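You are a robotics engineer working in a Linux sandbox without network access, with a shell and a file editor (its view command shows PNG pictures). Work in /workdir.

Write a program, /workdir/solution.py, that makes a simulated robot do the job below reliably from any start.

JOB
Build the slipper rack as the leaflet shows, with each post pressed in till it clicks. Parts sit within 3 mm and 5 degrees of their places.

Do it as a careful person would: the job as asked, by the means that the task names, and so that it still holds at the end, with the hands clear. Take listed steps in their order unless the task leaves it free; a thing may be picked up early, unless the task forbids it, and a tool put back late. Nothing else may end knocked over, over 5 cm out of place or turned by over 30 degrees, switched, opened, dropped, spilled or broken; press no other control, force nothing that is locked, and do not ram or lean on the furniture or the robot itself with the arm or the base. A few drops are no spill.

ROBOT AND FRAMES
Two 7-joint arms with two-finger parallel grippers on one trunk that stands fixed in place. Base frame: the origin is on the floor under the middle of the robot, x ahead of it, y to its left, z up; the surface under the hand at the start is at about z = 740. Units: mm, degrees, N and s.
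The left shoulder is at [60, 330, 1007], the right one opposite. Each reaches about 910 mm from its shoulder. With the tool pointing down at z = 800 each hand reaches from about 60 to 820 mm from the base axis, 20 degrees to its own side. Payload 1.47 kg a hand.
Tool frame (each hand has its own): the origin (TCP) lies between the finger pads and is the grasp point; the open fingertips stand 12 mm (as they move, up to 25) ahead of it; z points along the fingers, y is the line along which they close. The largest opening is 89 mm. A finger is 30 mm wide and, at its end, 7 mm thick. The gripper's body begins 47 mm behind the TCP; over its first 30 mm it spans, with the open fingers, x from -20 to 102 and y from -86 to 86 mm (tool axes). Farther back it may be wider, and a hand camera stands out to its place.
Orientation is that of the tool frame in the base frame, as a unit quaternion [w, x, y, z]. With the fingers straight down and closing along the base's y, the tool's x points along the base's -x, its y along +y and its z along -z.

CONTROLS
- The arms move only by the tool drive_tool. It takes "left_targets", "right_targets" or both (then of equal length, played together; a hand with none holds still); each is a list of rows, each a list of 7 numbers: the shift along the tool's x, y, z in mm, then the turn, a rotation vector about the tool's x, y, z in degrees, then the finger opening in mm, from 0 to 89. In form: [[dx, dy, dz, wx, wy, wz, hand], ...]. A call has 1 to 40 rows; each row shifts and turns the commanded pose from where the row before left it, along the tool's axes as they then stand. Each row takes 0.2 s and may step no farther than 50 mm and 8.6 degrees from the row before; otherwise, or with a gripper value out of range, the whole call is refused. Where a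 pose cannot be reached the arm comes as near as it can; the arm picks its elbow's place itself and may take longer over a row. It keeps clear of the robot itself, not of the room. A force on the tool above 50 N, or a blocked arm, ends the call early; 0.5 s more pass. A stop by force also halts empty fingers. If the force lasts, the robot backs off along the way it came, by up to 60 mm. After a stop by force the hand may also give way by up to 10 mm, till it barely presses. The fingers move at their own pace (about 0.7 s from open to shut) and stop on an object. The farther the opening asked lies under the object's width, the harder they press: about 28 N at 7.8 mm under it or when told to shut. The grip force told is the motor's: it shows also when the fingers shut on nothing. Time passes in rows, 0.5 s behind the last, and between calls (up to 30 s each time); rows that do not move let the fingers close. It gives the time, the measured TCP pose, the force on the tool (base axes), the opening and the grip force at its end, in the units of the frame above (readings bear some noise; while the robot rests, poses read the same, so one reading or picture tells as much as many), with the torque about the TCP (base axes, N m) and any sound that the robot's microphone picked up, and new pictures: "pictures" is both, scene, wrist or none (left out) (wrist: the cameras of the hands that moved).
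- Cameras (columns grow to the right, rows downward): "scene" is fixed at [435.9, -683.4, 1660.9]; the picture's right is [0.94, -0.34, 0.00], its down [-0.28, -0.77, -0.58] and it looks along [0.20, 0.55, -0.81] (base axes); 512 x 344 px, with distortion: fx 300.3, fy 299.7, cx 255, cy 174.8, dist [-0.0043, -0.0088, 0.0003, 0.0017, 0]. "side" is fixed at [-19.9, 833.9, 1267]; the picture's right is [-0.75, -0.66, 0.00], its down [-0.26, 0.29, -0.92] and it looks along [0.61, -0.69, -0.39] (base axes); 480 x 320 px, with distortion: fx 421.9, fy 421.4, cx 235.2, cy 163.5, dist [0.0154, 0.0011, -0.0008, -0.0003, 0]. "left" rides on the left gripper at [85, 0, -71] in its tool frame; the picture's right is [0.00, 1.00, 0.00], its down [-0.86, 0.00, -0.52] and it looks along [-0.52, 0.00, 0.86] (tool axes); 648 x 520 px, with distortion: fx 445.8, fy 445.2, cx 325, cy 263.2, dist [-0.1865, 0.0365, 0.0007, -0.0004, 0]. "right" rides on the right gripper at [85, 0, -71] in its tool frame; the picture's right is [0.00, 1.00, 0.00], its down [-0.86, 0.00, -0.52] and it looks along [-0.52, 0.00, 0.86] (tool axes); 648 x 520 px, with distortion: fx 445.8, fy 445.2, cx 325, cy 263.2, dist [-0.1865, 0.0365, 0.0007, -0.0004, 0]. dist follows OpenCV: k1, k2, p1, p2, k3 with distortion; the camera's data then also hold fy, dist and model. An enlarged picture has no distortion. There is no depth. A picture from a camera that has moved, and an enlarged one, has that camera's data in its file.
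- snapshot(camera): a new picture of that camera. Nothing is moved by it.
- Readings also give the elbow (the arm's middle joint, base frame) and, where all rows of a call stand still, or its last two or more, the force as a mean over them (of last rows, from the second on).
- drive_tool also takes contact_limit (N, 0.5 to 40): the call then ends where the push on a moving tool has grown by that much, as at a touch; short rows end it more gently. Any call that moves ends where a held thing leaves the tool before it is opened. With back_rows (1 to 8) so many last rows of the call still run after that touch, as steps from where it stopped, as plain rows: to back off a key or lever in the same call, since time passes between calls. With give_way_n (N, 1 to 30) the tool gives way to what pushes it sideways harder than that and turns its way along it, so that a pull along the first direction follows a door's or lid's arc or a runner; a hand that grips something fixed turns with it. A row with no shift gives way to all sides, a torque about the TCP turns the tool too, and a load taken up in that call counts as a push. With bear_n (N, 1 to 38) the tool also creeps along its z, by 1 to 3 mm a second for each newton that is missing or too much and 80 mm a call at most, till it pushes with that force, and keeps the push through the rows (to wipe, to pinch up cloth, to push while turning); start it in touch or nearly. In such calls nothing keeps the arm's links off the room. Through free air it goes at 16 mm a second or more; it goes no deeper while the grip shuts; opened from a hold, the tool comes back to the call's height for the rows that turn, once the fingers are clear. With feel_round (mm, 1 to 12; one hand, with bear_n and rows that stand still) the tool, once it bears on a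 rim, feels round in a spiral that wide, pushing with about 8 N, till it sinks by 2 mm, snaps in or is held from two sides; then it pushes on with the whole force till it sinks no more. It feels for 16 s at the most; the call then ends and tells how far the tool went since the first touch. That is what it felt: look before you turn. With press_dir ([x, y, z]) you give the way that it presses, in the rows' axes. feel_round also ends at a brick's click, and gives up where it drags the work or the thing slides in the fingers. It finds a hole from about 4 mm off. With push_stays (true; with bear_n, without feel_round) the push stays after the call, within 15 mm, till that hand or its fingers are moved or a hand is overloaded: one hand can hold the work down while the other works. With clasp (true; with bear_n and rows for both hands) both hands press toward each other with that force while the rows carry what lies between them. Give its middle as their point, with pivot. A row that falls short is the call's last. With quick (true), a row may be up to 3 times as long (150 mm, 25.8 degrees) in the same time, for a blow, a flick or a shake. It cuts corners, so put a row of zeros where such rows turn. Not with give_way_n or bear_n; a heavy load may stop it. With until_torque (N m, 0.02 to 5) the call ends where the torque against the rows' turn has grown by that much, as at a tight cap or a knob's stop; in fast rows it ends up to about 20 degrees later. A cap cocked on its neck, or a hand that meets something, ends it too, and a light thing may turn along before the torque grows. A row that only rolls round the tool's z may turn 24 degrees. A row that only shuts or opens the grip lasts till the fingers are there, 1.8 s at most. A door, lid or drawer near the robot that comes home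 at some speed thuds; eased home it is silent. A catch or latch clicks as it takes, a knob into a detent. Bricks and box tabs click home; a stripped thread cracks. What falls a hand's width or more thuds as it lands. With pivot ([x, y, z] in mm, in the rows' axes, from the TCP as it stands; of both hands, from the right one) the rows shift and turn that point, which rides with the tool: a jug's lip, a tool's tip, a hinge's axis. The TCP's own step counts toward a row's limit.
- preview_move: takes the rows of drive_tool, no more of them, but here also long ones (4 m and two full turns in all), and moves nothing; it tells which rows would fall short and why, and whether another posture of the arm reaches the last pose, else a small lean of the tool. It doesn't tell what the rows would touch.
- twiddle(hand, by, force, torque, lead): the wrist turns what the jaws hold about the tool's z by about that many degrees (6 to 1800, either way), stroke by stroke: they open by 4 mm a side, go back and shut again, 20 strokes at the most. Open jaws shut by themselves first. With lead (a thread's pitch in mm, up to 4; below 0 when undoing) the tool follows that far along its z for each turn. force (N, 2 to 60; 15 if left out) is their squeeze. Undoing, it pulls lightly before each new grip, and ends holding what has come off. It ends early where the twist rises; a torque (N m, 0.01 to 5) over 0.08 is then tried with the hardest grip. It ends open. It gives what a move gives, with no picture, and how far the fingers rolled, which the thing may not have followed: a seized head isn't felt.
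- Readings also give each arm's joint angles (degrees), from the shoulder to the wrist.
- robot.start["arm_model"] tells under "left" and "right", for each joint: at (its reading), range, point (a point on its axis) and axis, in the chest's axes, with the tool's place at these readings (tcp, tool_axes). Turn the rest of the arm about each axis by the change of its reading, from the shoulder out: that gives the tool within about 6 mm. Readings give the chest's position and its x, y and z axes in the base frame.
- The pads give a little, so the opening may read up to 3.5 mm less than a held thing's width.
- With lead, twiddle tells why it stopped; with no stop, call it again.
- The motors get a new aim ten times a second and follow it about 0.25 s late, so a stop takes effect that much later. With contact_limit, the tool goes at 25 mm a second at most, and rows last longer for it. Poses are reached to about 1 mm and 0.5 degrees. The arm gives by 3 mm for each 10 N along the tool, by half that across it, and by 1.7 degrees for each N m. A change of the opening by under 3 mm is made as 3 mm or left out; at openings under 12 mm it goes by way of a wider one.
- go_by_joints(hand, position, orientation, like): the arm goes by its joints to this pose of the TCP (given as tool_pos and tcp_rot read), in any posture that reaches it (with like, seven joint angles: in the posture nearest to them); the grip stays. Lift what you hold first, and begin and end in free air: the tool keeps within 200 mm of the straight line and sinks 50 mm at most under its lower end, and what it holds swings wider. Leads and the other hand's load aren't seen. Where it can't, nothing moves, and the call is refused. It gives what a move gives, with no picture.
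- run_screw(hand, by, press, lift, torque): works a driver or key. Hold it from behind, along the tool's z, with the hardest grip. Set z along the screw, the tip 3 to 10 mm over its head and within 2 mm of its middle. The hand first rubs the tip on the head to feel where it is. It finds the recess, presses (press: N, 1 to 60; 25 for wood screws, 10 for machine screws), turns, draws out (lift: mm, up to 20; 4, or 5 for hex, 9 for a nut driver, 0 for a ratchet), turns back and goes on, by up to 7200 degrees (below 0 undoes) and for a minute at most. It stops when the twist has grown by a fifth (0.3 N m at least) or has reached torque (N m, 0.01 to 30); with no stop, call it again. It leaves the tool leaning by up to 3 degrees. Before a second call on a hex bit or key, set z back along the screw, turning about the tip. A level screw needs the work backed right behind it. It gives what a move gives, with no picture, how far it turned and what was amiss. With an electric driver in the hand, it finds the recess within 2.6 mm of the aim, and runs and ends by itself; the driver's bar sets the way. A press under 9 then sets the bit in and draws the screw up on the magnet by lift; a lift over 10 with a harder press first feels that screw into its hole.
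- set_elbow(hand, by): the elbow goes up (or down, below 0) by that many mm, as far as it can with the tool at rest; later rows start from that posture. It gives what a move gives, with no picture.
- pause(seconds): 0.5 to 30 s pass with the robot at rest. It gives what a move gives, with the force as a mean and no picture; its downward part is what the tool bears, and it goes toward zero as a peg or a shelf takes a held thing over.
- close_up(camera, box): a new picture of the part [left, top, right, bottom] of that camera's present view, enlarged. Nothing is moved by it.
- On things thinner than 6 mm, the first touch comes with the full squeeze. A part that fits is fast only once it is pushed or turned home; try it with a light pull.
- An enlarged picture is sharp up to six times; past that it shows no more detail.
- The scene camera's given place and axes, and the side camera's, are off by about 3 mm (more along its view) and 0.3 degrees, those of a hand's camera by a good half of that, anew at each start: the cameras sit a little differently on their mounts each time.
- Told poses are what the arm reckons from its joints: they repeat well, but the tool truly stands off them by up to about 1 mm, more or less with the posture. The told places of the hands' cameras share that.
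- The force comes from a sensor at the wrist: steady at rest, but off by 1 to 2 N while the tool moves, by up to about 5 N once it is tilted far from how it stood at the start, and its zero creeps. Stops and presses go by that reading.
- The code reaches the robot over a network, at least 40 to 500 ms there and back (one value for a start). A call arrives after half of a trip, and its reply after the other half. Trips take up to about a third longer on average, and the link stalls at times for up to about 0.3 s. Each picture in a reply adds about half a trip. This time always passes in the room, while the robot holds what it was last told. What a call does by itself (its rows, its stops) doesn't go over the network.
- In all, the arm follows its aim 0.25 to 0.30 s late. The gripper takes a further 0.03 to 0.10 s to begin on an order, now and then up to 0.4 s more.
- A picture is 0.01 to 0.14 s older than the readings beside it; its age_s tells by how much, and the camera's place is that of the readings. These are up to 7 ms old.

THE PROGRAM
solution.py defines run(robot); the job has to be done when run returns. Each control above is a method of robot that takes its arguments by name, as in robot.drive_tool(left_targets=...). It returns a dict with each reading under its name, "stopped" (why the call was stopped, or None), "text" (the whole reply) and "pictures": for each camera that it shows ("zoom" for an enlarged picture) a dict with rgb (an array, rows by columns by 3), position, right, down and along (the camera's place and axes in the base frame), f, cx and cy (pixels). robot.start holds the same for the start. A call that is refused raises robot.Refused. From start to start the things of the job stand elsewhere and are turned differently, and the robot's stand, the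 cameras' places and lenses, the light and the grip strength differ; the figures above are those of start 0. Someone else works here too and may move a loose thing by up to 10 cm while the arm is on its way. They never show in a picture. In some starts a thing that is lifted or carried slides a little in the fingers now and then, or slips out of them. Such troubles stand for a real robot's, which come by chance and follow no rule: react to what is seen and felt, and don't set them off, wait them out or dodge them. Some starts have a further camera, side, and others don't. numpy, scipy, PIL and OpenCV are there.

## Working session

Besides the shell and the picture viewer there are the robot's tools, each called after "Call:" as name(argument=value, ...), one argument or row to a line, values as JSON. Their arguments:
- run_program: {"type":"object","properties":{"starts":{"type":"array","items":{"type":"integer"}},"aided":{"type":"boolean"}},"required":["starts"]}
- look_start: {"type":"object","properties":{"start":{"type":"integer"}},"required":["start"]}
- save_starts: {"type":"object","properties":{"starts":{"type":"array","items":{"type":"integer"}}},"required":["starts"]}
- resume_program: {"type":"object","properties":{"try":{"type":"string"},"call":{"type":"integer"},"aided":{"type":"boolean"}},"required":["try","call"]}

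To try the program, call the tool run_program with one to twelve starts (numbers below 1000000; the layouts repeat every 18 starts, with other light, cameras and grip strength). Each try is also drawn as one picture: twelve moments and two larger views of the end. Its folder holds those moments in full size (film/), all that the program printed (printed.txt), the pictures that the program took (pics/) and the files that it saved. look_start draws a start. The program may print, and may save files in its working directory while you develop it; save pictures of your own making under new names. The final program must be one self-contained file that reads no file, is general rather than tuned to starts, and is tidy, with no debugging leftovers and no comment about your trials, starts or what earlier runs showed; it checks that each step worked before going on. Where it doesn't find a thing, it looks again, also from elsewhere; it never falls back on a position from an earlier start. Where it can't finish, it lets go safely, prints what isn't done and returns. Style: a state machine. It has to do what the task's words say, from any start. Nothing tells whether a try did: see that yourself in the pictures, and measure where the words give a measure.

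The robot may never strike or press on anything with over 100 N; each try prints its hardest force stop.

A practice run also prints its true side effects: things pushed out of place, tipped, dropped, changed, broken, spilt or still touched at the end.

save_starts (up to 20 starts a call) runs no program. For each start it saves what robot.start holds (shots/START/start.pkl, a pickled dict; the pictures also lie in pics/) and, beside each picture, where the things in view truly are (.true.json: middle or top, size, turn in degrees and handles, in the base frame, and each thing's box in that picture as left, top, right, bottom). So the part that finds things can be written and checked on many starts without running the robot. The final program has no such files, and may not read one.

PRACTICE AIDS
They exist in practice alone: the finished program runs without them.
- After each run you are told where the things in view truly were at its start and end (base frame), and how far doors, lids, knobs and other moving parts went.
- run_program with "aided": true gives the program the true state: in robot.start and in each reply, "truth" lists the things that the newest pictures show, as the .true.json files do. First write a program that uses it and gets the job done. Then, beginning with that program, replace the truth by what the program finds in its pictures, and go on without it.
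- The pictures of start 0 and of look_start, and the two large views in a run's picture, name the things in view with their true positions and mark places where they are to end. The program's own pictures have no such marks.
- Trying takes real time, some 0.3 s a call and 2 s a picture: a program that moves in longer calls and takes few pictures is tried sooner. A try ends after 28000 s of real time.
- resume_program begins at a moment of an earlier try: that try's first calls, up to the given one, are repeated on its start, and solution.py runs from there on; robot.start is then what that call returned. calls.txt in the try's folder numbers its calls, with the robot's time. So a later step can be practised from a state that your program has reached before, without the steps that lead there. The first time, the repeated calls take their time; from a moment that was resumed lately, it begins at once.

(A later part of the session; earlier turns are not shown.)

Call:
run_program(
  starts=[160,161,162,163,164,165,166,167,168,169,170,171],
)

```text
start 160: the program ran to its end; ended at 1103 s after 493 calls; force stops 0; side effects: none; picture: runs/051_start160/film.png
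truly, at the start (base frame, mm): rack base middle [644.0, 21.0, 753.0], turned 168.0 degrees; teal side piece middle [462.0, 285.0, 761.0], turned 179.0 degrees; teal side piece middle [514.0, 338.0, 761.0], turned 2.0 degrees; shelf rod middle [625.0, -246.0, 762.0], turned 90.0 degrees; shelf rod middle [625.0, -284.0, 762.0], turned 90.0 degrees; shelf rod middle [625.0, -326.0, 762.0], turned 90.0 degrees; pink side piece middle [603.0, 286.0, 754.0], turned 1.0 degrees; pink side piece middle [660.0, 293.0, 754.0], turned -177.0 degrees; shelf rod middle [625.0, -366.0, 762.0], turned 90.0 degrees; shelf rod middle [625.0, -404.0, 762.0], turned 90.0 degrees; shelf rod middle [625.0, -444.0, 762.0], turned 90.0 degrees; rack post middle [720.0, 370.0, 799.0], turned -90.0 degrees; rack post middle [720.0, 320.0, 799.0], turned -90.0 degrees; rack post middle [720.0, 270.0, 799.0], turned -90.0 degrees; rack post middle [720.0, 220.0, 799.0], turned -90.0 degrees; rack post middle [770.0, 370.0, 799.0], turned -90.0 degrees
truly, at the end (base frame, mm): rack base middle [549.0, 12.0, 753.0], turned 78.0 degrees; teal side piece middle [518.0, -135.0, 862.0], turned 78.0 degrees; teal side piece middle [580.0, 159.0, 862.0], turned -102.0 degrees; shelf rod middle [590.0, 3.0, 865.0], turned 168.0 degrees; shelf rod middle [549.0, 11.0, 865.0], turned 168.0 degrees; shelf rod middle [508.0, 20.0, 865.0], turned 168.0 degrees; pink side piece middle [518.0, -135.0, 972.0], turned 78.0 degrees; pink side piece middle [580.0, 159.0, 972.0], turned -101.0 degrees; shelf rod middle [590.0, 2.0, 982.0], turned 168.0 degrees; shelf rod middle [549.0, 12.0, 982.0], turned 168.0 degrees; shelf rod middle [508.0, 19.0, 982.0], turned 168.0 degrees; rack post middle [653.0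, 144.0, 922.0], turned -102.0 degrees; rack post middle [653.0, 143.0, 805.0], turned -63.0 degrees; rack post middle [506.0, 174.0, 805.0], turned -102.0 degrees; rack post middle [591.0, -150.0, 805.0], turned -162.0 degrees; rack post middle [506.0, 174.0, 922.0], turned -102.0 degrees
The rack is built.

start 161: the program ran to its end; ended at 1120 s after 509 calls; force stops 0; side effects: none; picture: runs/051_start161/film.png
truly, at the start (base frame, mm): rack base middle [573.0, 40.0, 753.0], turned 25.0 degrees; teal side piece middle [405.0, 302.0, 761.0], turned 12.0 degrees; teal side piece middle [482.0, 384.0, 761.0], turned 5.0 degrees; shelf rod middle [575.0, -196.0, 762.0], turned 90.0 degrees; shelf rod middle [575.0, -234.0, 762.0], turned 90.0 degrees; shelf rod middle [575.0, -276.0, 762.0], turned 90.0 degrees; pink side piece middle [543.0, 356.0, 754.0], turned 5.0 degrees; pink side piece middle [615.0, 302.0, 754.0], turned -3.0 degrees; shelf rod middle [575.0, -316.0, 762.0], turned 90.0 degrees; shelf rod middle [575.0, -354.0, 762.0], turned 90.0 degrees; shelf rod middle [575.0, -394.0, 762.0], turned 90.0 degrees; rack post middle [670.0, 420.0, 799.0], turned -90.0 degrees; rack post middle [670.0, 370.0, 799.0], turned -90.0 degrees; rack post middle [670.0, 320.0, 799.0], turned -90.0 degrees; rack post middle [670.0, 270.0, 799.0], turned -90.0 degrees; rack post middle [720.0, 420.0, 799.0], turned -90.0 degrees
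truly, at the end (base frame, mm): rack base middle [515.0, 40.0, 753.0], turned -108.0 degrees; teal side piece middle [469.0, -103.0, 862.0], turned 72.0 degrees; teal side piece middle [562.0, 183.0, 862.0], turned -108.0 degrees; shelf rod middle [555.0, 27.0, 865.0], turned 162.0 degrees; shelf rod middle [516.0, 41.0, 865.0], turned 162.0 degrees; shelf rod middle [476.0, 53.0, 865.0], turned 162.0 degrees; pink side piece middle [561.0, 183.0, 972.0], turned -108.0 degrees; pink side piece middle [469.0, -103.0, 972.0], turned 72.0 degrees; shelf rod middle [555.0, 28.0, 982.0], turned 162.0 degrees; shelf rod middle [515.0, 39.0, 982.0], turned 162.0 degrees; shelf rod middle [475.0, 53.0, 982.0], turned 162.0 degrees; rack post middle [633.0, 159.0, 805.0], turned -108.0 degrees; rack post middle [397.0, -79.0, 805.0], turned -178.0 degrees; rack post middle [490.0, 206.0, 805.0], turned -108.0 degrees; rack post middle [540.0, -126.0, 805.0], turned -93.0 degrees; rack post middle [490.0, 206.0, 922.0], turned -109.0 degrees
Trouble: the base slipped out of the fingers.
The rack is built.

start 162: the program ran to its end; ended at 1233 s after 543 calls; force stops 0; side effects: none; picture: runs/051_start162/film.png
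truly, at the start (base frame, mm): rack base middle [619.0, -156.0, 753.0], turned 173.0 degrees; teal side piece middle [472.0, 203.0, 761.0], turned 179.0 degrees; teal side piece middle [574.0, 218.0, 761.0], turned 0.0 degrees; shelf rod middle [625.0, -296.0, 762.0], turned 90.0 degrees; shelf rod middle [625.0, -334.0, 762.0], turned 90.0 degrees; shelf rod middle [625.0, -376.0, 762.0], turned 90.0 degrees; pink side piece middle [599.0, 417.0, 754.0], turned -111.0 degrees; pink side piece middle [639.0, 144.0, 754.0], turned -167.0 degrees; shelf rod middle [625.0, -416.0, 762.0], turned 90.0 degrees; shelf rod middle [625.0, -454.0, 762.0], turned 90.0 degrees; shelf rod middle [625.0, -494.0, 762.0], turned 90.0 degrees; rack post middle [720.0, 320.0, 799.0], turned -90.0 degrees; rack post middle [720.0, 270.0, 799.0], turned -90.0 degrees; rack post middle [720.0, 220.0, 799.0], turned -90.0 degrees; rack post middle [720.0, 170.0, 799.0], turned -90.0 degrees; rack post middle [770.0, 320.0, 799.0], turned -90.0 degrees
truly, at the end (base frame, mm): rack base middle [524.0, 78.0, 753.0], turned 91.0 degrees; teal side piece middle [526.0, -72.0, 862.0], turned 91.0 degrees; teal side piece middle [523.0, 228.0, 862.0], turned -89.0 degrees; shelf rod middle [566.0, 78.0, 865.0], turned -179.0 degrees; shelf rod middle [524.0, 78.0, 865.0], turned -179.0 degrees; shelf rod middle [482.0, 77.0, 865.0], turned -179.0 degrees; pink side piece middle [526.0, -72.0, 972.0], turned 91.0 degrees; pink side piece middle [522.0, 228.0, 972.0], turned -89.0 degrees; shelf rod middle [566.0, 79.0, 982.0], turned -179.0 degrees; shelf rod middle [524.0, 79.0, 982.0], turned -179.0 degrees; shelf rod middle [482.0, 78.0, 982.0], turned -179.0 degrees; rack post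 middle [447.0, 227.0, 805.0], turned -149.0 degrees; rack post middle [601.0, -71.0, 922.0], turned -130.0 degrees; rack post middle [451.0, -73.0, 805.0], turned -90.0 degrees; rack post middle [601.0, -71.0, 805.0], turned -90.0 degrees; rack post middle [448.0, 227.0, 922.0], turned -109.0 degrees
The rack is built.

start 163: the program ran to its end; ended at 1184 s after 511 calls; force stops 0; side effects: none; picture: runs/051_start163/film.png
truly, at the start (base frame, mm): rack base middle [600.0, 58.0, 753.0], turned -96.0 degrees; teal side piece middle [405.0, 366.0, 761.0], turned -7.0 degrees; teal side piece middle [438.0, 96.0, 761.0], turned 164.0 degrees; shelf rod middle [575.0, -196.0, 762.0], turned 90.0 degrees; shelf rod middle [575.0, -234.0, 762.0], turned 90.0 degrees; shelf rod middle [575.0, -276.0, 762.0], turned 90.0 degrees; pink side piece middle [548.0, 333.0, 754.0], turned 40.0 degrees; pink side piece middle [774.0, 475.0, 754.0], turned -98.0 degrees; shelf rod middle [575.0, -316.0, 762.0], turned 90.0 degrees; shelf rod middle [575.0, -354.0, 762.0], turned 90.0 degrees; shelf rod middle [575.0, -394.0, 762.0], turned 90.0 degrees; rack post middle [670.0, 420.0, 799.0], turned -90.0 degrees; rack post middle [670.0, 370.0, 799.0], turned -90.0 degrees; rack post middle [670.0, 320.0, 799.0], turned -90.0 degrees; rack post middle [670.0, 270.0, 799.0], turned -90.0 degrees; rack post middle [720.0, 420.0, 799.0], turned -90.0 degrees
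truly, at the end (base frame, mm): rack base middle [467.0, 50.0, 753.0], turned -90.0 degrees; teal side piece middle [468.0, -100.0, 862.0], turned 90.0 degrees; teal side piece middle [466.0, 200.0, 862.0], turned -90.0 degrees; shelf rod middle [509.0, 49.0, 865.0], turned -180.0 degrees; shelf rod middle [467.0, 50.0, 865.0], turned -180.0 degrees; shelf rod middle [425.0, 49.0, 865.0], turned -180.0 degrees; pink side piece middle [468.0, -100.0, 972.0], turned 90.0 degrees; pink side piece middle [466.0, 200.0, 972.0], turned -90.0 degrees; shelf rod middle [509.0, 51.0, 982.0], turned -180.0 degrees; shelf rod middle [467.0, 49.0, 982.0], turned -180.0 degrees; shelf rod middle [425.0, 50.0, 982.0], turned -180.0 degrees; rack post middle [543.0, -100.0, 805.0], turned -170.0 degrees; rack post middle [542.0, 200.0, 805.0], turned -150.0 degrees; rack post middle [541.0, 200.0, 922.0], turned -110.0 degrees; rack post middle [543.0, -100.0, 922.0], turned -90.0 degrees; rack post middle [393.0, -100.0, 805.0], turned 169.0 degrees
The rack is built.

start 164: the program ran to its end; ended at 1219 s after 540 calls; force stops 0; side effects: none; picture: runs/051_start164/film.png
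truly, at the start (base frame, mm): rack base middle [635.0, 129.0, 753.0], turned -107.0 degrees; teal side piece middle [606.0, 621.0, 761.0], turned 67.0 degrees; teal side piece middle [507.0, 434.0, 761.0], turned -12.0 degrees; shelf rod middle [575.0, -96.0, 762.0], turned 90.0 degrees; shelf rod middle [575.0, -134.0, 762.0], turned 90.0 degrees; shelf rod middle [575.0, -176.0, 762.0], turned 90.0 degrees; pink side piece middle [418.0, 476.0, 754.0], turned 15.0 degrees; pink side piece middle [613.0, 425.0, 754.0], turned 167.0 degrees; shelf rod middle [575.0, -216.0, 762.0], turned 90.0 degrees; shelf rod middle [575.0, -254.0, 762.0], turned 90.0 degrees; shelf rod middle [575.0, -294.0, 762.0], turned 90.0 degrees; rack post middle [670.0, 520.0, 799.0], turned -90.0 degrees; rack post middle [670.0, 470.0, 799.0], turned -90.0 degrees; rack post middle [670.0, 420.0, 799.0], turned -90.0 degrees; rack post middle [670.0, 370.0, 799.0], turned -90.0 degrees; rack post middle [720.0, 520.0, 799.0], turned -90.0 degrees
truly, at the end (base frame, mm): rack base middle [476.0, 119.0, 753.0], turned -90.0 degrees; teal side piece middle [476.0, 269.0, 862.0], turned -90.0 degrees; teal side piece middle [476.0, -31.0, 862.0], turned 90.0 degrees; shelf rod middle [518.0, 120.0, 865.0], turned -180.0 degrees; shelf rod middle [476.0, 119.0, 865.0], turned -180.0 degrees; shelf rod middle [434.0, 120.0, 865.0], turned -180.0 degrees; pink side piece middle [476.0, 269.0, 972.0], turned -90.0 degrees; pink side piece middle [476.0, -31.0, 972.0], turned 90.0 degrees; shelf rod middle [518.0, 119.0, 982.0], turned 180.0 degrees; shelf rod middle [475.0, 119.0, 982.0], turned 180.0 degrees; shelf rod middle [433.0, 119.0, 982.0], turned 180.0 degrees; rack post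 middle [551.0, -31.0, 805.0], turned -170.0 degrees; rack post middle [401.0, 269.0, 805.0], turned -110.0 degrees; rack post middle [551.0, 269.0, 805.0], turned -150.0 degrees; rack post middle [551.0, -31.0, 922.0], turned -129.0 degrees; rack post middle [401.0, -31.0, 805.0], turned 170.0 degrees
Trouble: the base slipped out of the fingers.
Trouble: the teal slipped out of the fingers.
The rack is built.

start 165: the program ran to its end; ended at 1191 s after 505 calls; force stops 0; side effects: none; picture: runs/051_start165/film.png
truly, at the start (base frame, mm): rack base middle [603.0, 104.0, 753.0], turned -163.0 degrees; teal side piece middle [618.0, 294.0, 761.0], turned 85.0 degrees; teal side piece middle [527.0, 491.0, 761.0], turned -170.0 degrees; shelf rod middle [625.0, -96.0, 762.0], turned 90.0 degrees; shelf rod middle [625.0, -134.0, 762.0], turned 90.0 degrees; shelf rod middle [625.0, -176.0, 762.0], turned 90.0 degrees; pink side piece middle [592.0, 464.0, 754.0], turned 4.0 degrees; pink side piece middle [655.0, 521.0, 754.0], turned 173.0 degrees; shelf rod middle [625.0, -216.0, 762.0], turned 90.0 degrees; shelf rod middle [625.0, -254.0, 762.0], turned 90.0 degrees; shelf rod middle [625.0, -294.0, 762.0], turned 90.0 degrees; rack post middle [720.0, 520.0, 799.0], turned -90.0 degrees; rack post middle [720.0, 470.0, 799.0], turned -90.0 degrees; rack post middle [720.0, 420.0, 799.0], turned -90.0 degrees; rack post middle [720.0, 370.0, 799.0], turned -90.0 degrees; rack post middle [770.0, 520.0, 799.0], turned -90.0 degrees
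truly, at the end (base frame, mm): rack base middle [522.0, 153.0, 753.0], turned 90.0 degrees; teal side piece middle [522.0, 303.0, 862.0], turned -90.0 degrees; teal side piece middle [522.0, 3.0, 862.0], turned 90.0 degrees; shelf rod middle [564.0, 152.0, 865.0], turned 180.0 degrees; shelf rod middle [522.0, 152.0, 865.0], turned -180.0 degrees; shelf rod middle [480.0, 153.0, 865.0], turned -180.0 degrees; pink side piece middle [523.0, 3.0, 972.0], turned 90.0 degrees; pink side piece middle [523.0, 303.0, 972.0], turned -90.0 degrees; shelf rod middle [565.0, 152.0, 982.0], turned -180.0 degrees; shelf rod middle [523.0, 152.0, 982.0], turned -180.0 degrees; shelf rod middle [481.0, 153.0, 982.0], turned -180.0 degrees; rack post middle [597.0, 303.0, 805.0], turned -110.0 degrees; rack post middle [447.0, 3.0, 805.0], turned -170.0 degrees; rack post middle [447.0, 303.0, 805.0], turned -109.0 degrees; rack post middle [597.0, 3.0, 805.0], turned -170.0 degrees; rack post middle [447.0, 303.0, 922.0], turned -110.0 degrees
The rack is built.

start 166: the program ran to its end; ended at 1131 s after 489 calls; force stops 0; side effects: none; picture: runs/051_start166/film.png
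truly, at the start (base frame, mm): rack base middle [574.0, 60.0, 753.0], turned -28.0 degrees; teal side piece middle [426.0, 357.0, 761.0], turned -4.0 degrees; teal side piece middle [523.0, 342.0, 761.0], turned -18.0 degrees; shelf rod middle [575.0, -196.0, 762.0], turned 90.0 degrees; shelf rod middle [575.0, -234.0, 762.0], turned 90.0 degrees; shelf rod middle [575.0, -276.0, 762.0], turned 90.0 degrees; pink side piece middle [727.0, 542.0, 754.0], turned -108.0 degrees; pink side piece middle [609.0, 362.0, 754.0], turned -9.0 degrees; shelf rod middle [575.0, -316.0, 762.0], turned 90.0 degrees; shelf rod middle [575.0, -354.0, 762.0], turned 90.0 degrees; shelf rod middle [575.0, -394.0, 762.0], turned 90.0 degrees; rack post middle [670.0, 420.0, 799.0], turned -90.0 degrees; rack post middle [670.0, 370.0, 799.0], turned -90.0 degrees; rack post middle [670.0, 320.0, 799.0], turned -90.0 degrees; rack post middle [670.0, 270.0, 799.0], turned -90.0 degrees; rack post middle [720.0, 420.0, 799.0], turned -90.0 degrees
truly, at the end (base frame, mm): rack base middle [467.0, 49.0, 753.0], turned -90.0 degrees; teal side piece middle [466.0, 199.0, 862.0], turned -90.0 degrees; teal side piece middle [468.0, -101.0, 862.0], turned 90.0 degrees; shelf rod middle [508.0, 50.0, 865.0], turned -180.0 degrees; shelf rod middle [466.0, 49.0, 865.0], turned -180.0 degrees; shelf rod middle [424.0, 50.0, 865.0], turned -180.0 degrees; pink side piece middle [466.0, 199.0, 972.0], turned -89.0 degrees; pink side piece middle [467.0, -101.0, 972.0], turned 90.0 degrees; shelf rod middle [509.0, 49.0, 982.0], turned -180.0 degrees; shelf rod middle [466.0, 49.0, 982.0], turned -180.0 degrees; shelf rod middle [424.0, 49.0, 982.0], turned -180.0 degrees; rack post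 middle [391.0, 199.0, 805.0], turned -109.0 degrees; rack post middle [392.0, -101.0, 805.0], turned 171.0 degrees; rack post middle [542.0, -100.0, 805.0], turned -90.0 degrees; rack post middle [541.0, 200.0, 805.0], turned -90.0 degrees; rack post middle [391.0, 199.0, 922.0], turned -110.0 degrees
The rack is built.

start 167: the program ran to its end; ended at 1309 s after 544 calls; force stops 0; side effects: none; picture: runs/051_start167/film.png
truly, at the start (base frame, mm): rack base middle [656.0, 1.0, 753.0], turned -95.0 degrees; teal side piece middle [465.0, 366.0, 761.0], turned 5.0 degrees; teal side piece middle [529.0, 484.0, 761.0], turned 1.0 degrees; shelf rod middle [625.0, -196.0, 762.0], turned 90.0 degrees; shelf rod middle [625.0, -234.0, 762.0], turned 90.0 degrees; shelf rod middle [625.0, -276.0, 762.0], turned 90.0 degrees; pink side piece middle [740.0, 499.0, 754.0], turned 102.0 degrees; pink side piece middle [637.0, 203.0, 754.0], turned -89.0 degrees; shelf rod middle [625.0, -316.0, 762.0], turned 90.0 degrees; shelf rod middle [625.0, -354.0, 762.0], turned 90.0 degrees; shelf rod middle [625.0, -394.0, 762.0], turned 90.0 degrees; rack post middle [720.0, 420.0, 799.0], turned -90.0 degrees; rack post middle [720.0, 370.0, 799.0], turned -90.0 degrees; rack post middle [720.0, 320.0, 799.0], turned -90.0 degrees; rack post middle [720.0, 270.0, 799.0], turned -90.0 degrees; rack post middle [770.0, 420.0, 799.0], turned -90.0 degrees
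truly, at the end (base frame, mm): rack base middle [516.0, 54.0, 753.0], turned -90.0 degrees; teal side piece middle [516.0, -96.0, 862.0], turned 90.0 degrees; teal side piece middle [516.0, 204.0, 862.0], turned -90.0 degrees; shelf rod middle [558.0, 55.0, 865.0], turned 180.0 degrees; shelf rod middle [516.0, 54.0, 865.0], turned 180.0 degrees; shelf rod middle [474.0, 54.0, 865.0], turned 180.0 degrees; pink side piece middle [516.0, 204.0, 972.0], turned -90.0 degrees; pink side piece middle [515.0, -96.0, 972.0], turned 90.0 degrees; shelf rod middle [557.0, 54.0, 982.0], turned 180.0 degrees; shelf rod middle [515.0, 54.0, 982.0], turned 180.0 degrees; shelf rod middle [473.0, 55.0, 982.0], turned 180.0 degrees; rack post middle [440.0, -96.0, 805.0], turned 169.0 degrees; rack post middle [591.0, 204.0, 805.0], turned -151.0 degrees; rack post middle [591.0, -96.0, 922.0], turned -131.0 degrees; rack post middle [590.0, -96.0, 805.0], turned -90.0 degrees; rack post middle [441.0, 204.0, 922.0], turned -110.0 degrees
Trouble: the base slipped out of the fingers.
The rack is built.

start 168: the program ran to its end; ended at 1249 s after 561 calls; force stops 0; side effects: none; picture: runs/051_start168/film.png
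truly, at the start (base frame, mm): rack base middle [580.0, -3.0, 753.0], turned -90.0 degrees; teal side piece middle [405.0, 317.0, 761.0], turned 179.0 degrees; teal side piece middle [458.0, 382.0, 761.0], turned 6.0 degrees; shelf rod middle [575.0, -246.0, 762.0], turned 90.0 degrees; shelf rod middle [575.0, -284.0, 762.0], turned 90.0 degrees; shelf rod middle [575.0, -326.0, 762.0], turned 90.0 degrees; pink side piece middle [576.0, 357.0, 754.0], turned 154.0 degrees; pink side piece middle [432.0, 70.0, 754.0], turned -172.0 degrees; shelf rod middle [575.0, -366.0, 762.0], turned 90.0 degrees; shelf rod middle [575.0, -404.0, 762.0], turned 90.0 degrees; shelf rod middle [575.0, -444.0, 762.0], turned 90.0 degrees; rack post middle [670.0, 370.0, 799.0], turned -90.0 degrees; rack post middle [670.0, 320.0, 799.0], turned -90.0 degrees; rack post middle [670.0, 270.0, 799.0], turned -90.0 degrees; rack post middle [670.0, 220.0, 799.0], turned -90.0 degrees; rack post middle [720.0, 370.0, 799.0], turned -90.0 degrees
truly, at the end (base frame, mm): rack base middle [516.0, 19.0, 753.0], turned -108.0 degrees; teal side piece middle [470.0, -124.0, 862.0], turned 72.0 degrees; teal side piece middle [563.0, 161.0, 862.0], turned -108.0 degrees; shelf rod middle [556.0, 5.0, 865.0], turned 162.0 degrees; shelf rod middle [516.0, 18.0, 865.0], turned 162.0 degrees; shelf rod middle [476.0, 31.0, 865.0], turned 162.0 degrees; pink side piece middle [470.0, -125.0, 972.0], turned 72.0 degrees; pink side piece middle [562.0, 162.0, 972.0], turned -108.0 degrees; shelf rod middle [555.0, 5.0, 982.0], turned 162.0 degrees; shelf rod middle [516.0, 18.0, 982.0], turned 162.0 degrees; shelf rod middle [475.0, 30.0, 982.0], turned 162.0 degrees; rack post middle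 [492.0, 184.0, 805.0], turned -149.0 degrees; rack post middle [398.0, -101.0, 922.0], turned -148.0 degrees; rack post middle [634.0, 138.0, 805.0], turned -68.0 degrees; rack post middle [541.0, -147.0, 805.0], turned -88.0 degrees; rack post middle [491.0, 184.0, 922.0], turned -108.0 degrees
Trouble: the fingers did not get hold of the base.
Trouble: the pink slipped out of the fingers.
The rack is built.

start 169: the program ran to its end; ended at 1149 s after 499 calls; force stops 0; side effects: none; picture: runs/051_start169/film.png
truly, at the start (base frame, mm): rack base middle [581.0, 98.0, 753.0], turned -109.0 degrees; teal side piece middle [478.0, 446.0, 761.0], turned 7.0 degrees; teal side piece middle [663.0, 474.0, 761.0], turned -175.0 degrees; shelf rod middle [625.0, -146.0, 762.0], turned 90.0 degrees; shelf rod middle [625.0, -184.0, 762.0], turned 90.0 degrees; shelf rod middle [625.0, -226.0, 762.0], turned 90.0 degrees; pink side piece middle [569.0, 397.0, 754.0], turned -2.0 degrees; pink side piece middle [866.0, 420.0, 754.0], turned 0.0 degrees; shelf rod middle [625.0, -266.0, 762.0], turned 90.0 degrees; shelf rod middle [625.0, -304.0, 762.0], turned 90.0 degrees; shelf rod middle [625.0, -344.0, 762.0], turned 90.0 degrees; rack post middle [720.0, 470.0, 799.0], turned -90.0 degrees; rack post middle [720.0, 420.0, 799.0], turned -90.0 degrees; rack post middle [720.0, 370.0, 799.0], turned -90.0 degrees; rack post middle [720.0, 320.0, 799.0], turned -90.0 degrees; rack post middle [770.0, 470.0, 799.0], turned -90.0 degrees
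truly, at the end (base frame, mm): rack base middle [516.0, 89.0, 753.0], turned -90.0 degrees; teal side piece middle [517.0, -61.0, 862.0], turned 90.0 degrees; teal side piece middle [516.0, 239.0, 862.0], turned -90.0 degrees; shelf rod middle [558.0, 90.0, 865.0], turned -180.0 degrees; shelf rod middle [516.0, 89.0, 865.0], turned 180.0 degrees; shelf rod middle [475.0, 89.0, 865.0], turned -180.0 degrees; pink side piece middle [517.0, -61.0, 972.0], turned 90.0 degrees; pink side piece middle [517.0, 239.0, 972.0], turned -90.0 degrees; shelf rod middle [559.0, 88.0, 982.0], turned -180.0 degrees; shelf rod middle [517.0, 90.0, 982.0], turned -180.0 degrees; shelf rod middle [475.0, 89.0, 982.0], turned -180.0 degrees; rack post middle [591.0, -61.0, 805.0], turned -169.0 degrees; rack post middle [441.0, -61.0, 805.0], turned 170.0 degrees; rack post middle [441.0, 239.0, 805.0], turned -144.0 degrees; rack post middle [592.0, -61.0, 922.0], turned -130.0 degrees; rack post middle [591.0, 240.0, 805.0], turned -151.0 degrees
The rack is built.

start 170: the program ran to its end; ended at 1198 s after 493 calls; force stops 0; side effects: none; picture: runs/051_start170/film.png
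truly, at the start (base frame, mm): rack base middle [629.0, 39.0, 753.0], turned -113.0 degrees; teal side piece middle [413.0, 223.0, 761.0], turned 11.0 degrees; teal side piece middle [479.0, 346.0, 761.0], turned -2.0 degrees; shelf rod middle [575.0, -196.0, 762.0], turned 90.0 degrees; shelf rod middle [575.0, -234.0, 762.0], turned 90.0 degrees; shelf rod middle [575.0, -276.0, 762.0], turned 90.0 degrees; pink side piece middle [568.0, 359.0, 754.0], turned -4.0 degrees; pink side piece middle [850.0, 367.0, 754.0], turned 166.0 degrees; shelf rod middle [575.0, -316.0, 762.0], turned 90.0 degrees; shelf rod middle [575.0, -354.0, 762.0], turned 90.0 degrees; shelf rod middle [575.0, -394.0, 762.0], turned 90.0 degrees; rack post middle [670.0, 420.0, 799.0], turned -90.0 degrees; rack post middle [670.0, 370.0, 799.0], turned -90.0 degrees; rack post middle [670.0, 320.0, 799.0], turned -90.0 degrees; rack post middle [670.0, 270.0, 799.0], turned -90.0 degrees; rack post middle [720.0, 420.0, 799.0], turned -90.0 degrees
truly, at the end (base frame, mm): rack base middle [548.0, 42.0, 753.0], turned 48.0 degrees; teal side piece middle [447.0, -69.0, 862.0], turned 48.0 degrees; teal side piece middle [648.0, 154.0, 862.0], turned -132.0 degrees; shelf rod middle [578.0, 14.0, 865.0], turned 138.0 degrees; shelf rod middle [547.0, 42.0, 865.0], turned 138.0 degrees; shelf rod middle [516.0, 70.0, 865.0], turned 138.0 degrees; pink side piece middle [447.0, -69.0, 972.0], turned 48.0 degrees; pink side piece middle [648.0, 154.0, 972.0], turned -132.0 degrees; shelf rod middle [579.0, 15.0, 982.0], turned 138.0 degrees; shelf rod middle [547.0, 42.0, 982.0], turned 138.0 degrees; shelf rod middle [516.0, 70.0, 982.0], turned 138.0 degrees; rack post middle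 [704.0, 104.0, 922.0], turned -113.0 degrees; rack post middle [704.0, 104.0, 805.0], turned -152.0 degrees; rack post middle [592.0, 204.0, 805.0], turned -112.0 degrees; rack post middle [503.0, -119.0, 805.0], turned -91.0 degrees; rack post middle [592.0, 204.0, 922.0], turned -112.0 degrees
The rack is built.

start 171: the program ran to its end; ended at 1520 s after 650 calls; force stops 0; side effects: none; picture: runs/051_start171/film.png
truly, at the start (base frame, mm): rack base middle [657.0, -76.0, 753.0], turned -72.0 degrees; teal side piece middle [520.0, 193.0, 761.0], turned -122.0 degrees; teal side piece middle [661.0, 412.0, 761.0], turned 87.0 degrees; shelf rod middle [625.0, -296.0, 762.0], turned 90.0 degrees; shelf rod middle [625.0, -334.0, 762.0], turned 90.0 degrees; shelf rod middle [625.0, -376.0, 762.0], turned 90.0 degrees; pink side piece middle [463.0, 20.0, 754.0], turned 163.0 degrees; pink side piece middle [644.0, 243.0, 754.0], turned 4.0 degrees; shelf rod middle [625.0, -416.0, 762.0], turned 90.0 degrees; shelf rod middle [625.0, -454.0, 762.0], turned 90.0 degrees; shelf rod middle [625.0, -494.0, 762.0], turned 90.0 degrees; rack post middle [720.0, 320.0, 799.0], turned -90.0 degrees; rack post middle [720.0, 270.0, 799.0], turned -90.0 degrees; rack post middle [720.0, 220.0, 799.0], turned -90.0 degrees; rack post middle [720.0, 170.0, 799.0], turned -90.0 degrees; rack post middle [770.0, 320.0, 799.0], turned -90.0 degrees
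truly, at the end (base frame, mm): rack base middle [523.0, 76.0, 753.0], turned -90.0 degrees; teal side piece middle [523.0, 226.0, 862.0], turned -90.0 degrees; teal side piece middle [523.0, -74.0, 862.0], turned 90.0 degrees; shelf rod middle [565.0, 76.0, 865.0], turned -180.0 degrees; shelf rod middle [523.0, 76.0, 865.0], turned -180.0 degrees; shelf rod middle [481.0, 76.0, 865.0], turned -180.0 degrees; pink side piece middle [522.0, 226.0, 972.0], turned -90.0 degrees; pink side piece middle [523.0, -74.0, 972.0], turned 90.0 degrees; shelf rod middle [564.0, 76.0, 982.0], turned 0.0 degrees; shelf rod middle [522.0, 76.0, 982.0], turned -180.0 degrees; shelf rod middle [480.0, 76.0, 982.0], turned -180.0 degrees; rack post middle [599.0, -74.0, 805.0], turned -170.0 degrees; rack post middle [448.0, -74.0, 922.0], turned -130.0 degrees; rack post middle [448.0, 226.0, 805.0], turned -70.0 degrees; rack post middle [449.0, -74.0, 805.0], turned -90.0 degrees; rack post middle [598.0, 226.0, 805.0], turned -68.0 degrees
Trouble: the base slipped out of the fingers.
Trouble: it is not clear how the post lies.
Trouble: the pink does not stand upright.
Trouble: the rod slipped out of the fingers.
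The rack is built.
```

```bash
cd /workdir && md5sum solution.py runs/051_start171/solution.py && cat > /tmp/chk.py <<'EOF'
import numpy as np
# end truth of run 051: base (x,y,yaw); teal x2, pink x2 (x,y,yaw); rods x6 (x,y,yaw); the listed posts (x,y)
D={
160:([549,12,78],[518,-135,78,580,159,-102,518,-135,78,580,159,-101],[590,3,168,549,11,168,508,20,168,590,2,168,549,12,168,508,19,168],[653,144,653,143,506,174,591,-150,506,174]),
161:([515,40,-108],[469,-103,72,562,183,-108,561,183,-108,469,-103,72],[555,27,162,516,41,162,476,53,162,555,28,162,515,39,162,475,53,162],[633,159,397,-79,490,206,540,-126,490,206]),
162:([524,78,91],[526,-72,91,523,228,-89,526,-72,91,522,228,-89],[566,78,-179,524,78,-179,482,77,-179,566,79,-179,524,79,-179,482,78,-179],[447,227,601,-71,451,-73,601,-71,448,227]),
163:([467,50,-90],[468,-100,90,466,200,-90,468,-100,90,466,200,-90],[509,49,180,467,50,180,425,49,180,509,51,180,467,49,180,425,50,180],[543,-100,542,200,541,200,543,-100,393,-100]),
164:([476,119,-90],[476,269,-90,476,-31,90,476,269,-90,476,-31,90],[518,120,180,476,119,180,434,120,180,518,119,180,475,119,180,433,119,180],[551,-31,401,269,551,269,551,-31,401,-31]),
165:([522,153,90],[522,303,-90,522,3,90,523,3,90,523,303,-90],[564,152,180,522,152,180,480,153,180,565,152,180,523,152,180,481,153,180],[597,303,447,3,447,303,597,3,447,303]),
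166:([467,49,-90],[466,199,-90,468,-101,90,466,199,-89,467,-101,90],[508,50,180,466,49,180,424,50,180,509,49,180,466,49,180,424,49,180],[391,199,392,-101,542,-100,541,200,391,199]),
167:([516,54,-90],[516,-96,90,516,204,-90,516,204,-90,515,-96,90],[558,55,180,516,54,180,474,54,180,557,54,180,515,54,180,473,55,180],[440,-96,591,204,591,-96,590,-96,441,204]),
168:([516,19,-108],[470,-124,72,563,161,-108,470,-125,72,562,162,-108],[556,5,162,516,18,162,476,31,162,555,5,162,516,18,162,475,30,162],[492,184,398,-101,634,138,541,-147,491,184]),
169:([516,89,-90],[517,-61,90,516,239,-90,517,-61,90,517,239,-90],[558,90,180,516,89,180,475,89,180,559,88,180,517,90,180,475,89,180],[591,-61,441,-61,441,239,592,-61,591,240]),
170:([548,42,48],[447,-69,48,648,154,-132,447,-69,48,648,154,-132],[578,14,138,547,42,138,516,70,138,579,15,138,547,42,138,516,70,138],[704,104,704,104,592,204,503,-119,592,204]),
171:([523,76,-90],[523,226,-90,523,-74,90,522,226,-90,523,-74,90],[565,76,180,523,76,180,481,76,180,564,76,0,522,76,180,480,76,180],[599,-74,448,-74,448,226,449,-74,598,226])}
w=lambda a,p:(a+p/2)%p-p/2
for s,(b,S,R,P) in D.items():
    a=np.radians(b[2]);M=np.array([[np.cos(a),-np.sin(a)],[np.sin(a),np.cos(a)]])
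    def off(pts,places): return max(np.linalg.norm((p-b[:2])@M-np.array(places),axis=1).min() for p in pts)
    S=np.reshape(S,(-1,3));R=np.reshape(R,(-1,3));P=np.reshape(P,(-1,2))
    facing=max(abs(w(y-np.degrees(np.arctan2(b[1]-q,b[0]-p)),360)) for p,q,y in S)
    print(s,'side %.1f mm %.0f deg | rods %.1f mm %.0f deg | posts %.1f mm'%(off(S[:,:2],[(150,0),(-150,0)]),facing,off(R[:,:2],[(0,y) for y in(-42,0,42)]),abs(w(R[:,2]-b[2]-90,180)).max(),off(P,[(x,y) for x in(150,-150) for y in(75,-75)])))
EOF
python /tmp/chk.py; for s in 160 161 162 163 164 165 166 167 168 169 170 171; do echo -n "$s:$(grep -ci 'snap\|click' runs/051_start$s/calls.txt) "; done; echo; head -3 runs/051_start171/calls.txt | cut -c1-200
```

```text
91a0c6c807c326050d33c30aa32224b1  solution.py
91a0c6c807c326050d33c30aa32224b1  runs/051_start171/solution.py
160 side 0.3 mm 1 deg | rods 1.7 mm 0 deg | posts 1.0 mm
161 side 0.7 mm 0 deg | rods 1.4 mm 0 deg | posts 0.6 mm
162 side 1.6 mm 1 deg | rods 1.0 mm 0 deg | posts 1.6 mm
163 side 1.0 mm 0 deg | rods 1.0 mm 0 deg | posts 1.0 mm
164 side 0.0 mm 0 deg | rods 1.0 mm 0 deg | posts 0.0 mm
165 side 1.0 mm 0 deg | rods 1.4 mm 0 deg | posts 0.0 mm
166 side 1.0 mm 1 deg | rods 1.4 mm 0 deg | posts 1.4 mm
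167 side 1.0 mm 0 deg | rods 1.4 mm 0 deg | posts 1.0 mm
168 side 1.4 mm 0 deg | rods 2.2 mm 0 deg | posts 1.3 mm
169 side 1.0 mm 0 deg | rods 1.4 mm 0 deg | posts 1.0 mm
170 side 0.8 mm 0 deg | rods 1.2 mm 0 deg | posts 0.8 mm
171 side 1.0 mm 0 deg | rods 1.0 mm 0 deg | posts 1.0 mm
160:0 161:0 162:0 163:0 164:0 165:0 166:0 167:0 168:0 169:0 170:0 171:0 
1 5.9 s drive_tool
2 13.2 s drive_tool
3 15.1 s go_by_joints
```

View /workdir/runs/051_start171/film.png

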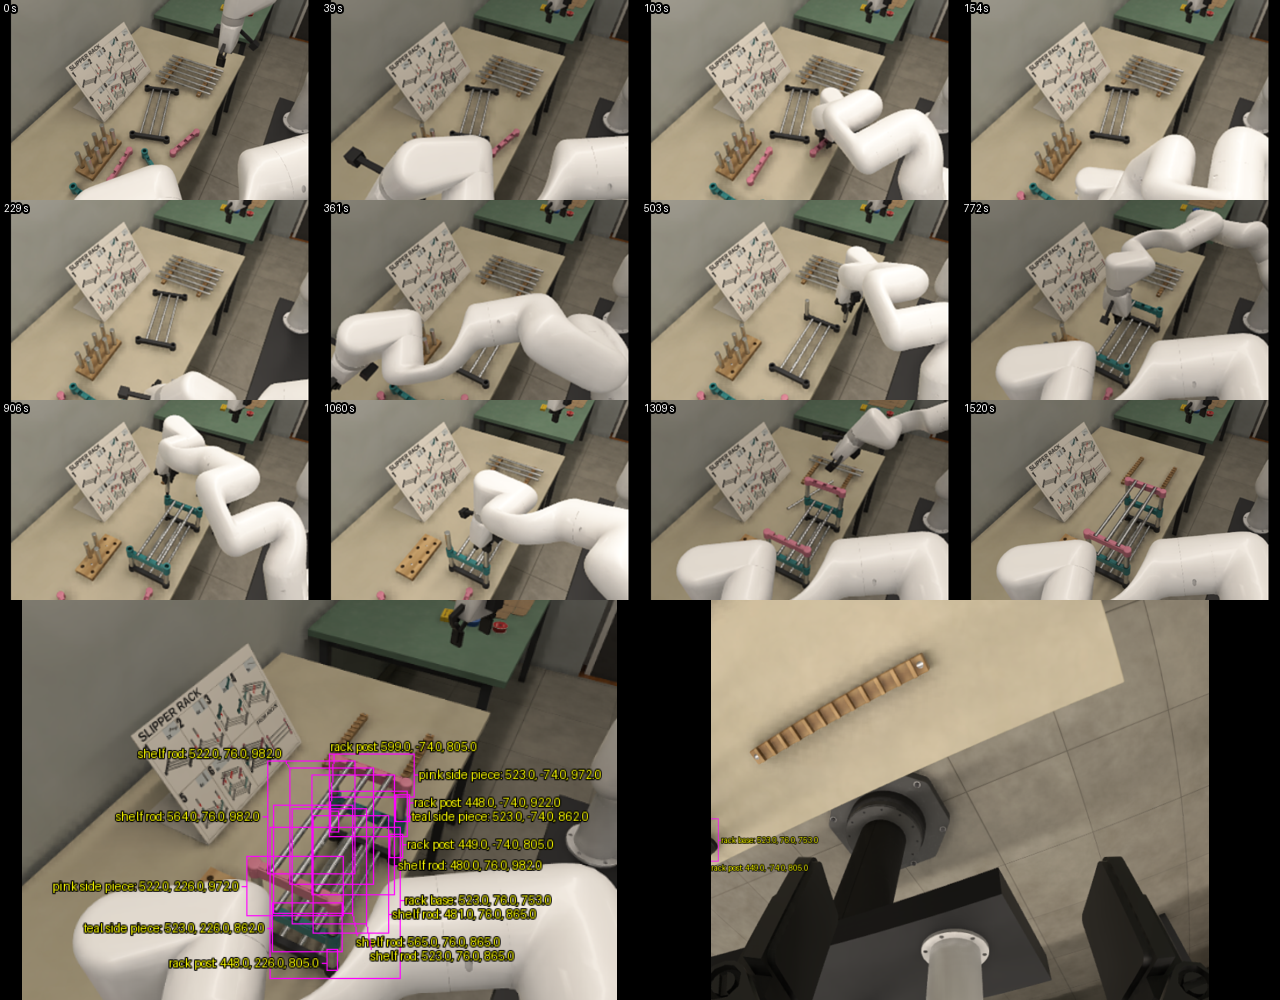

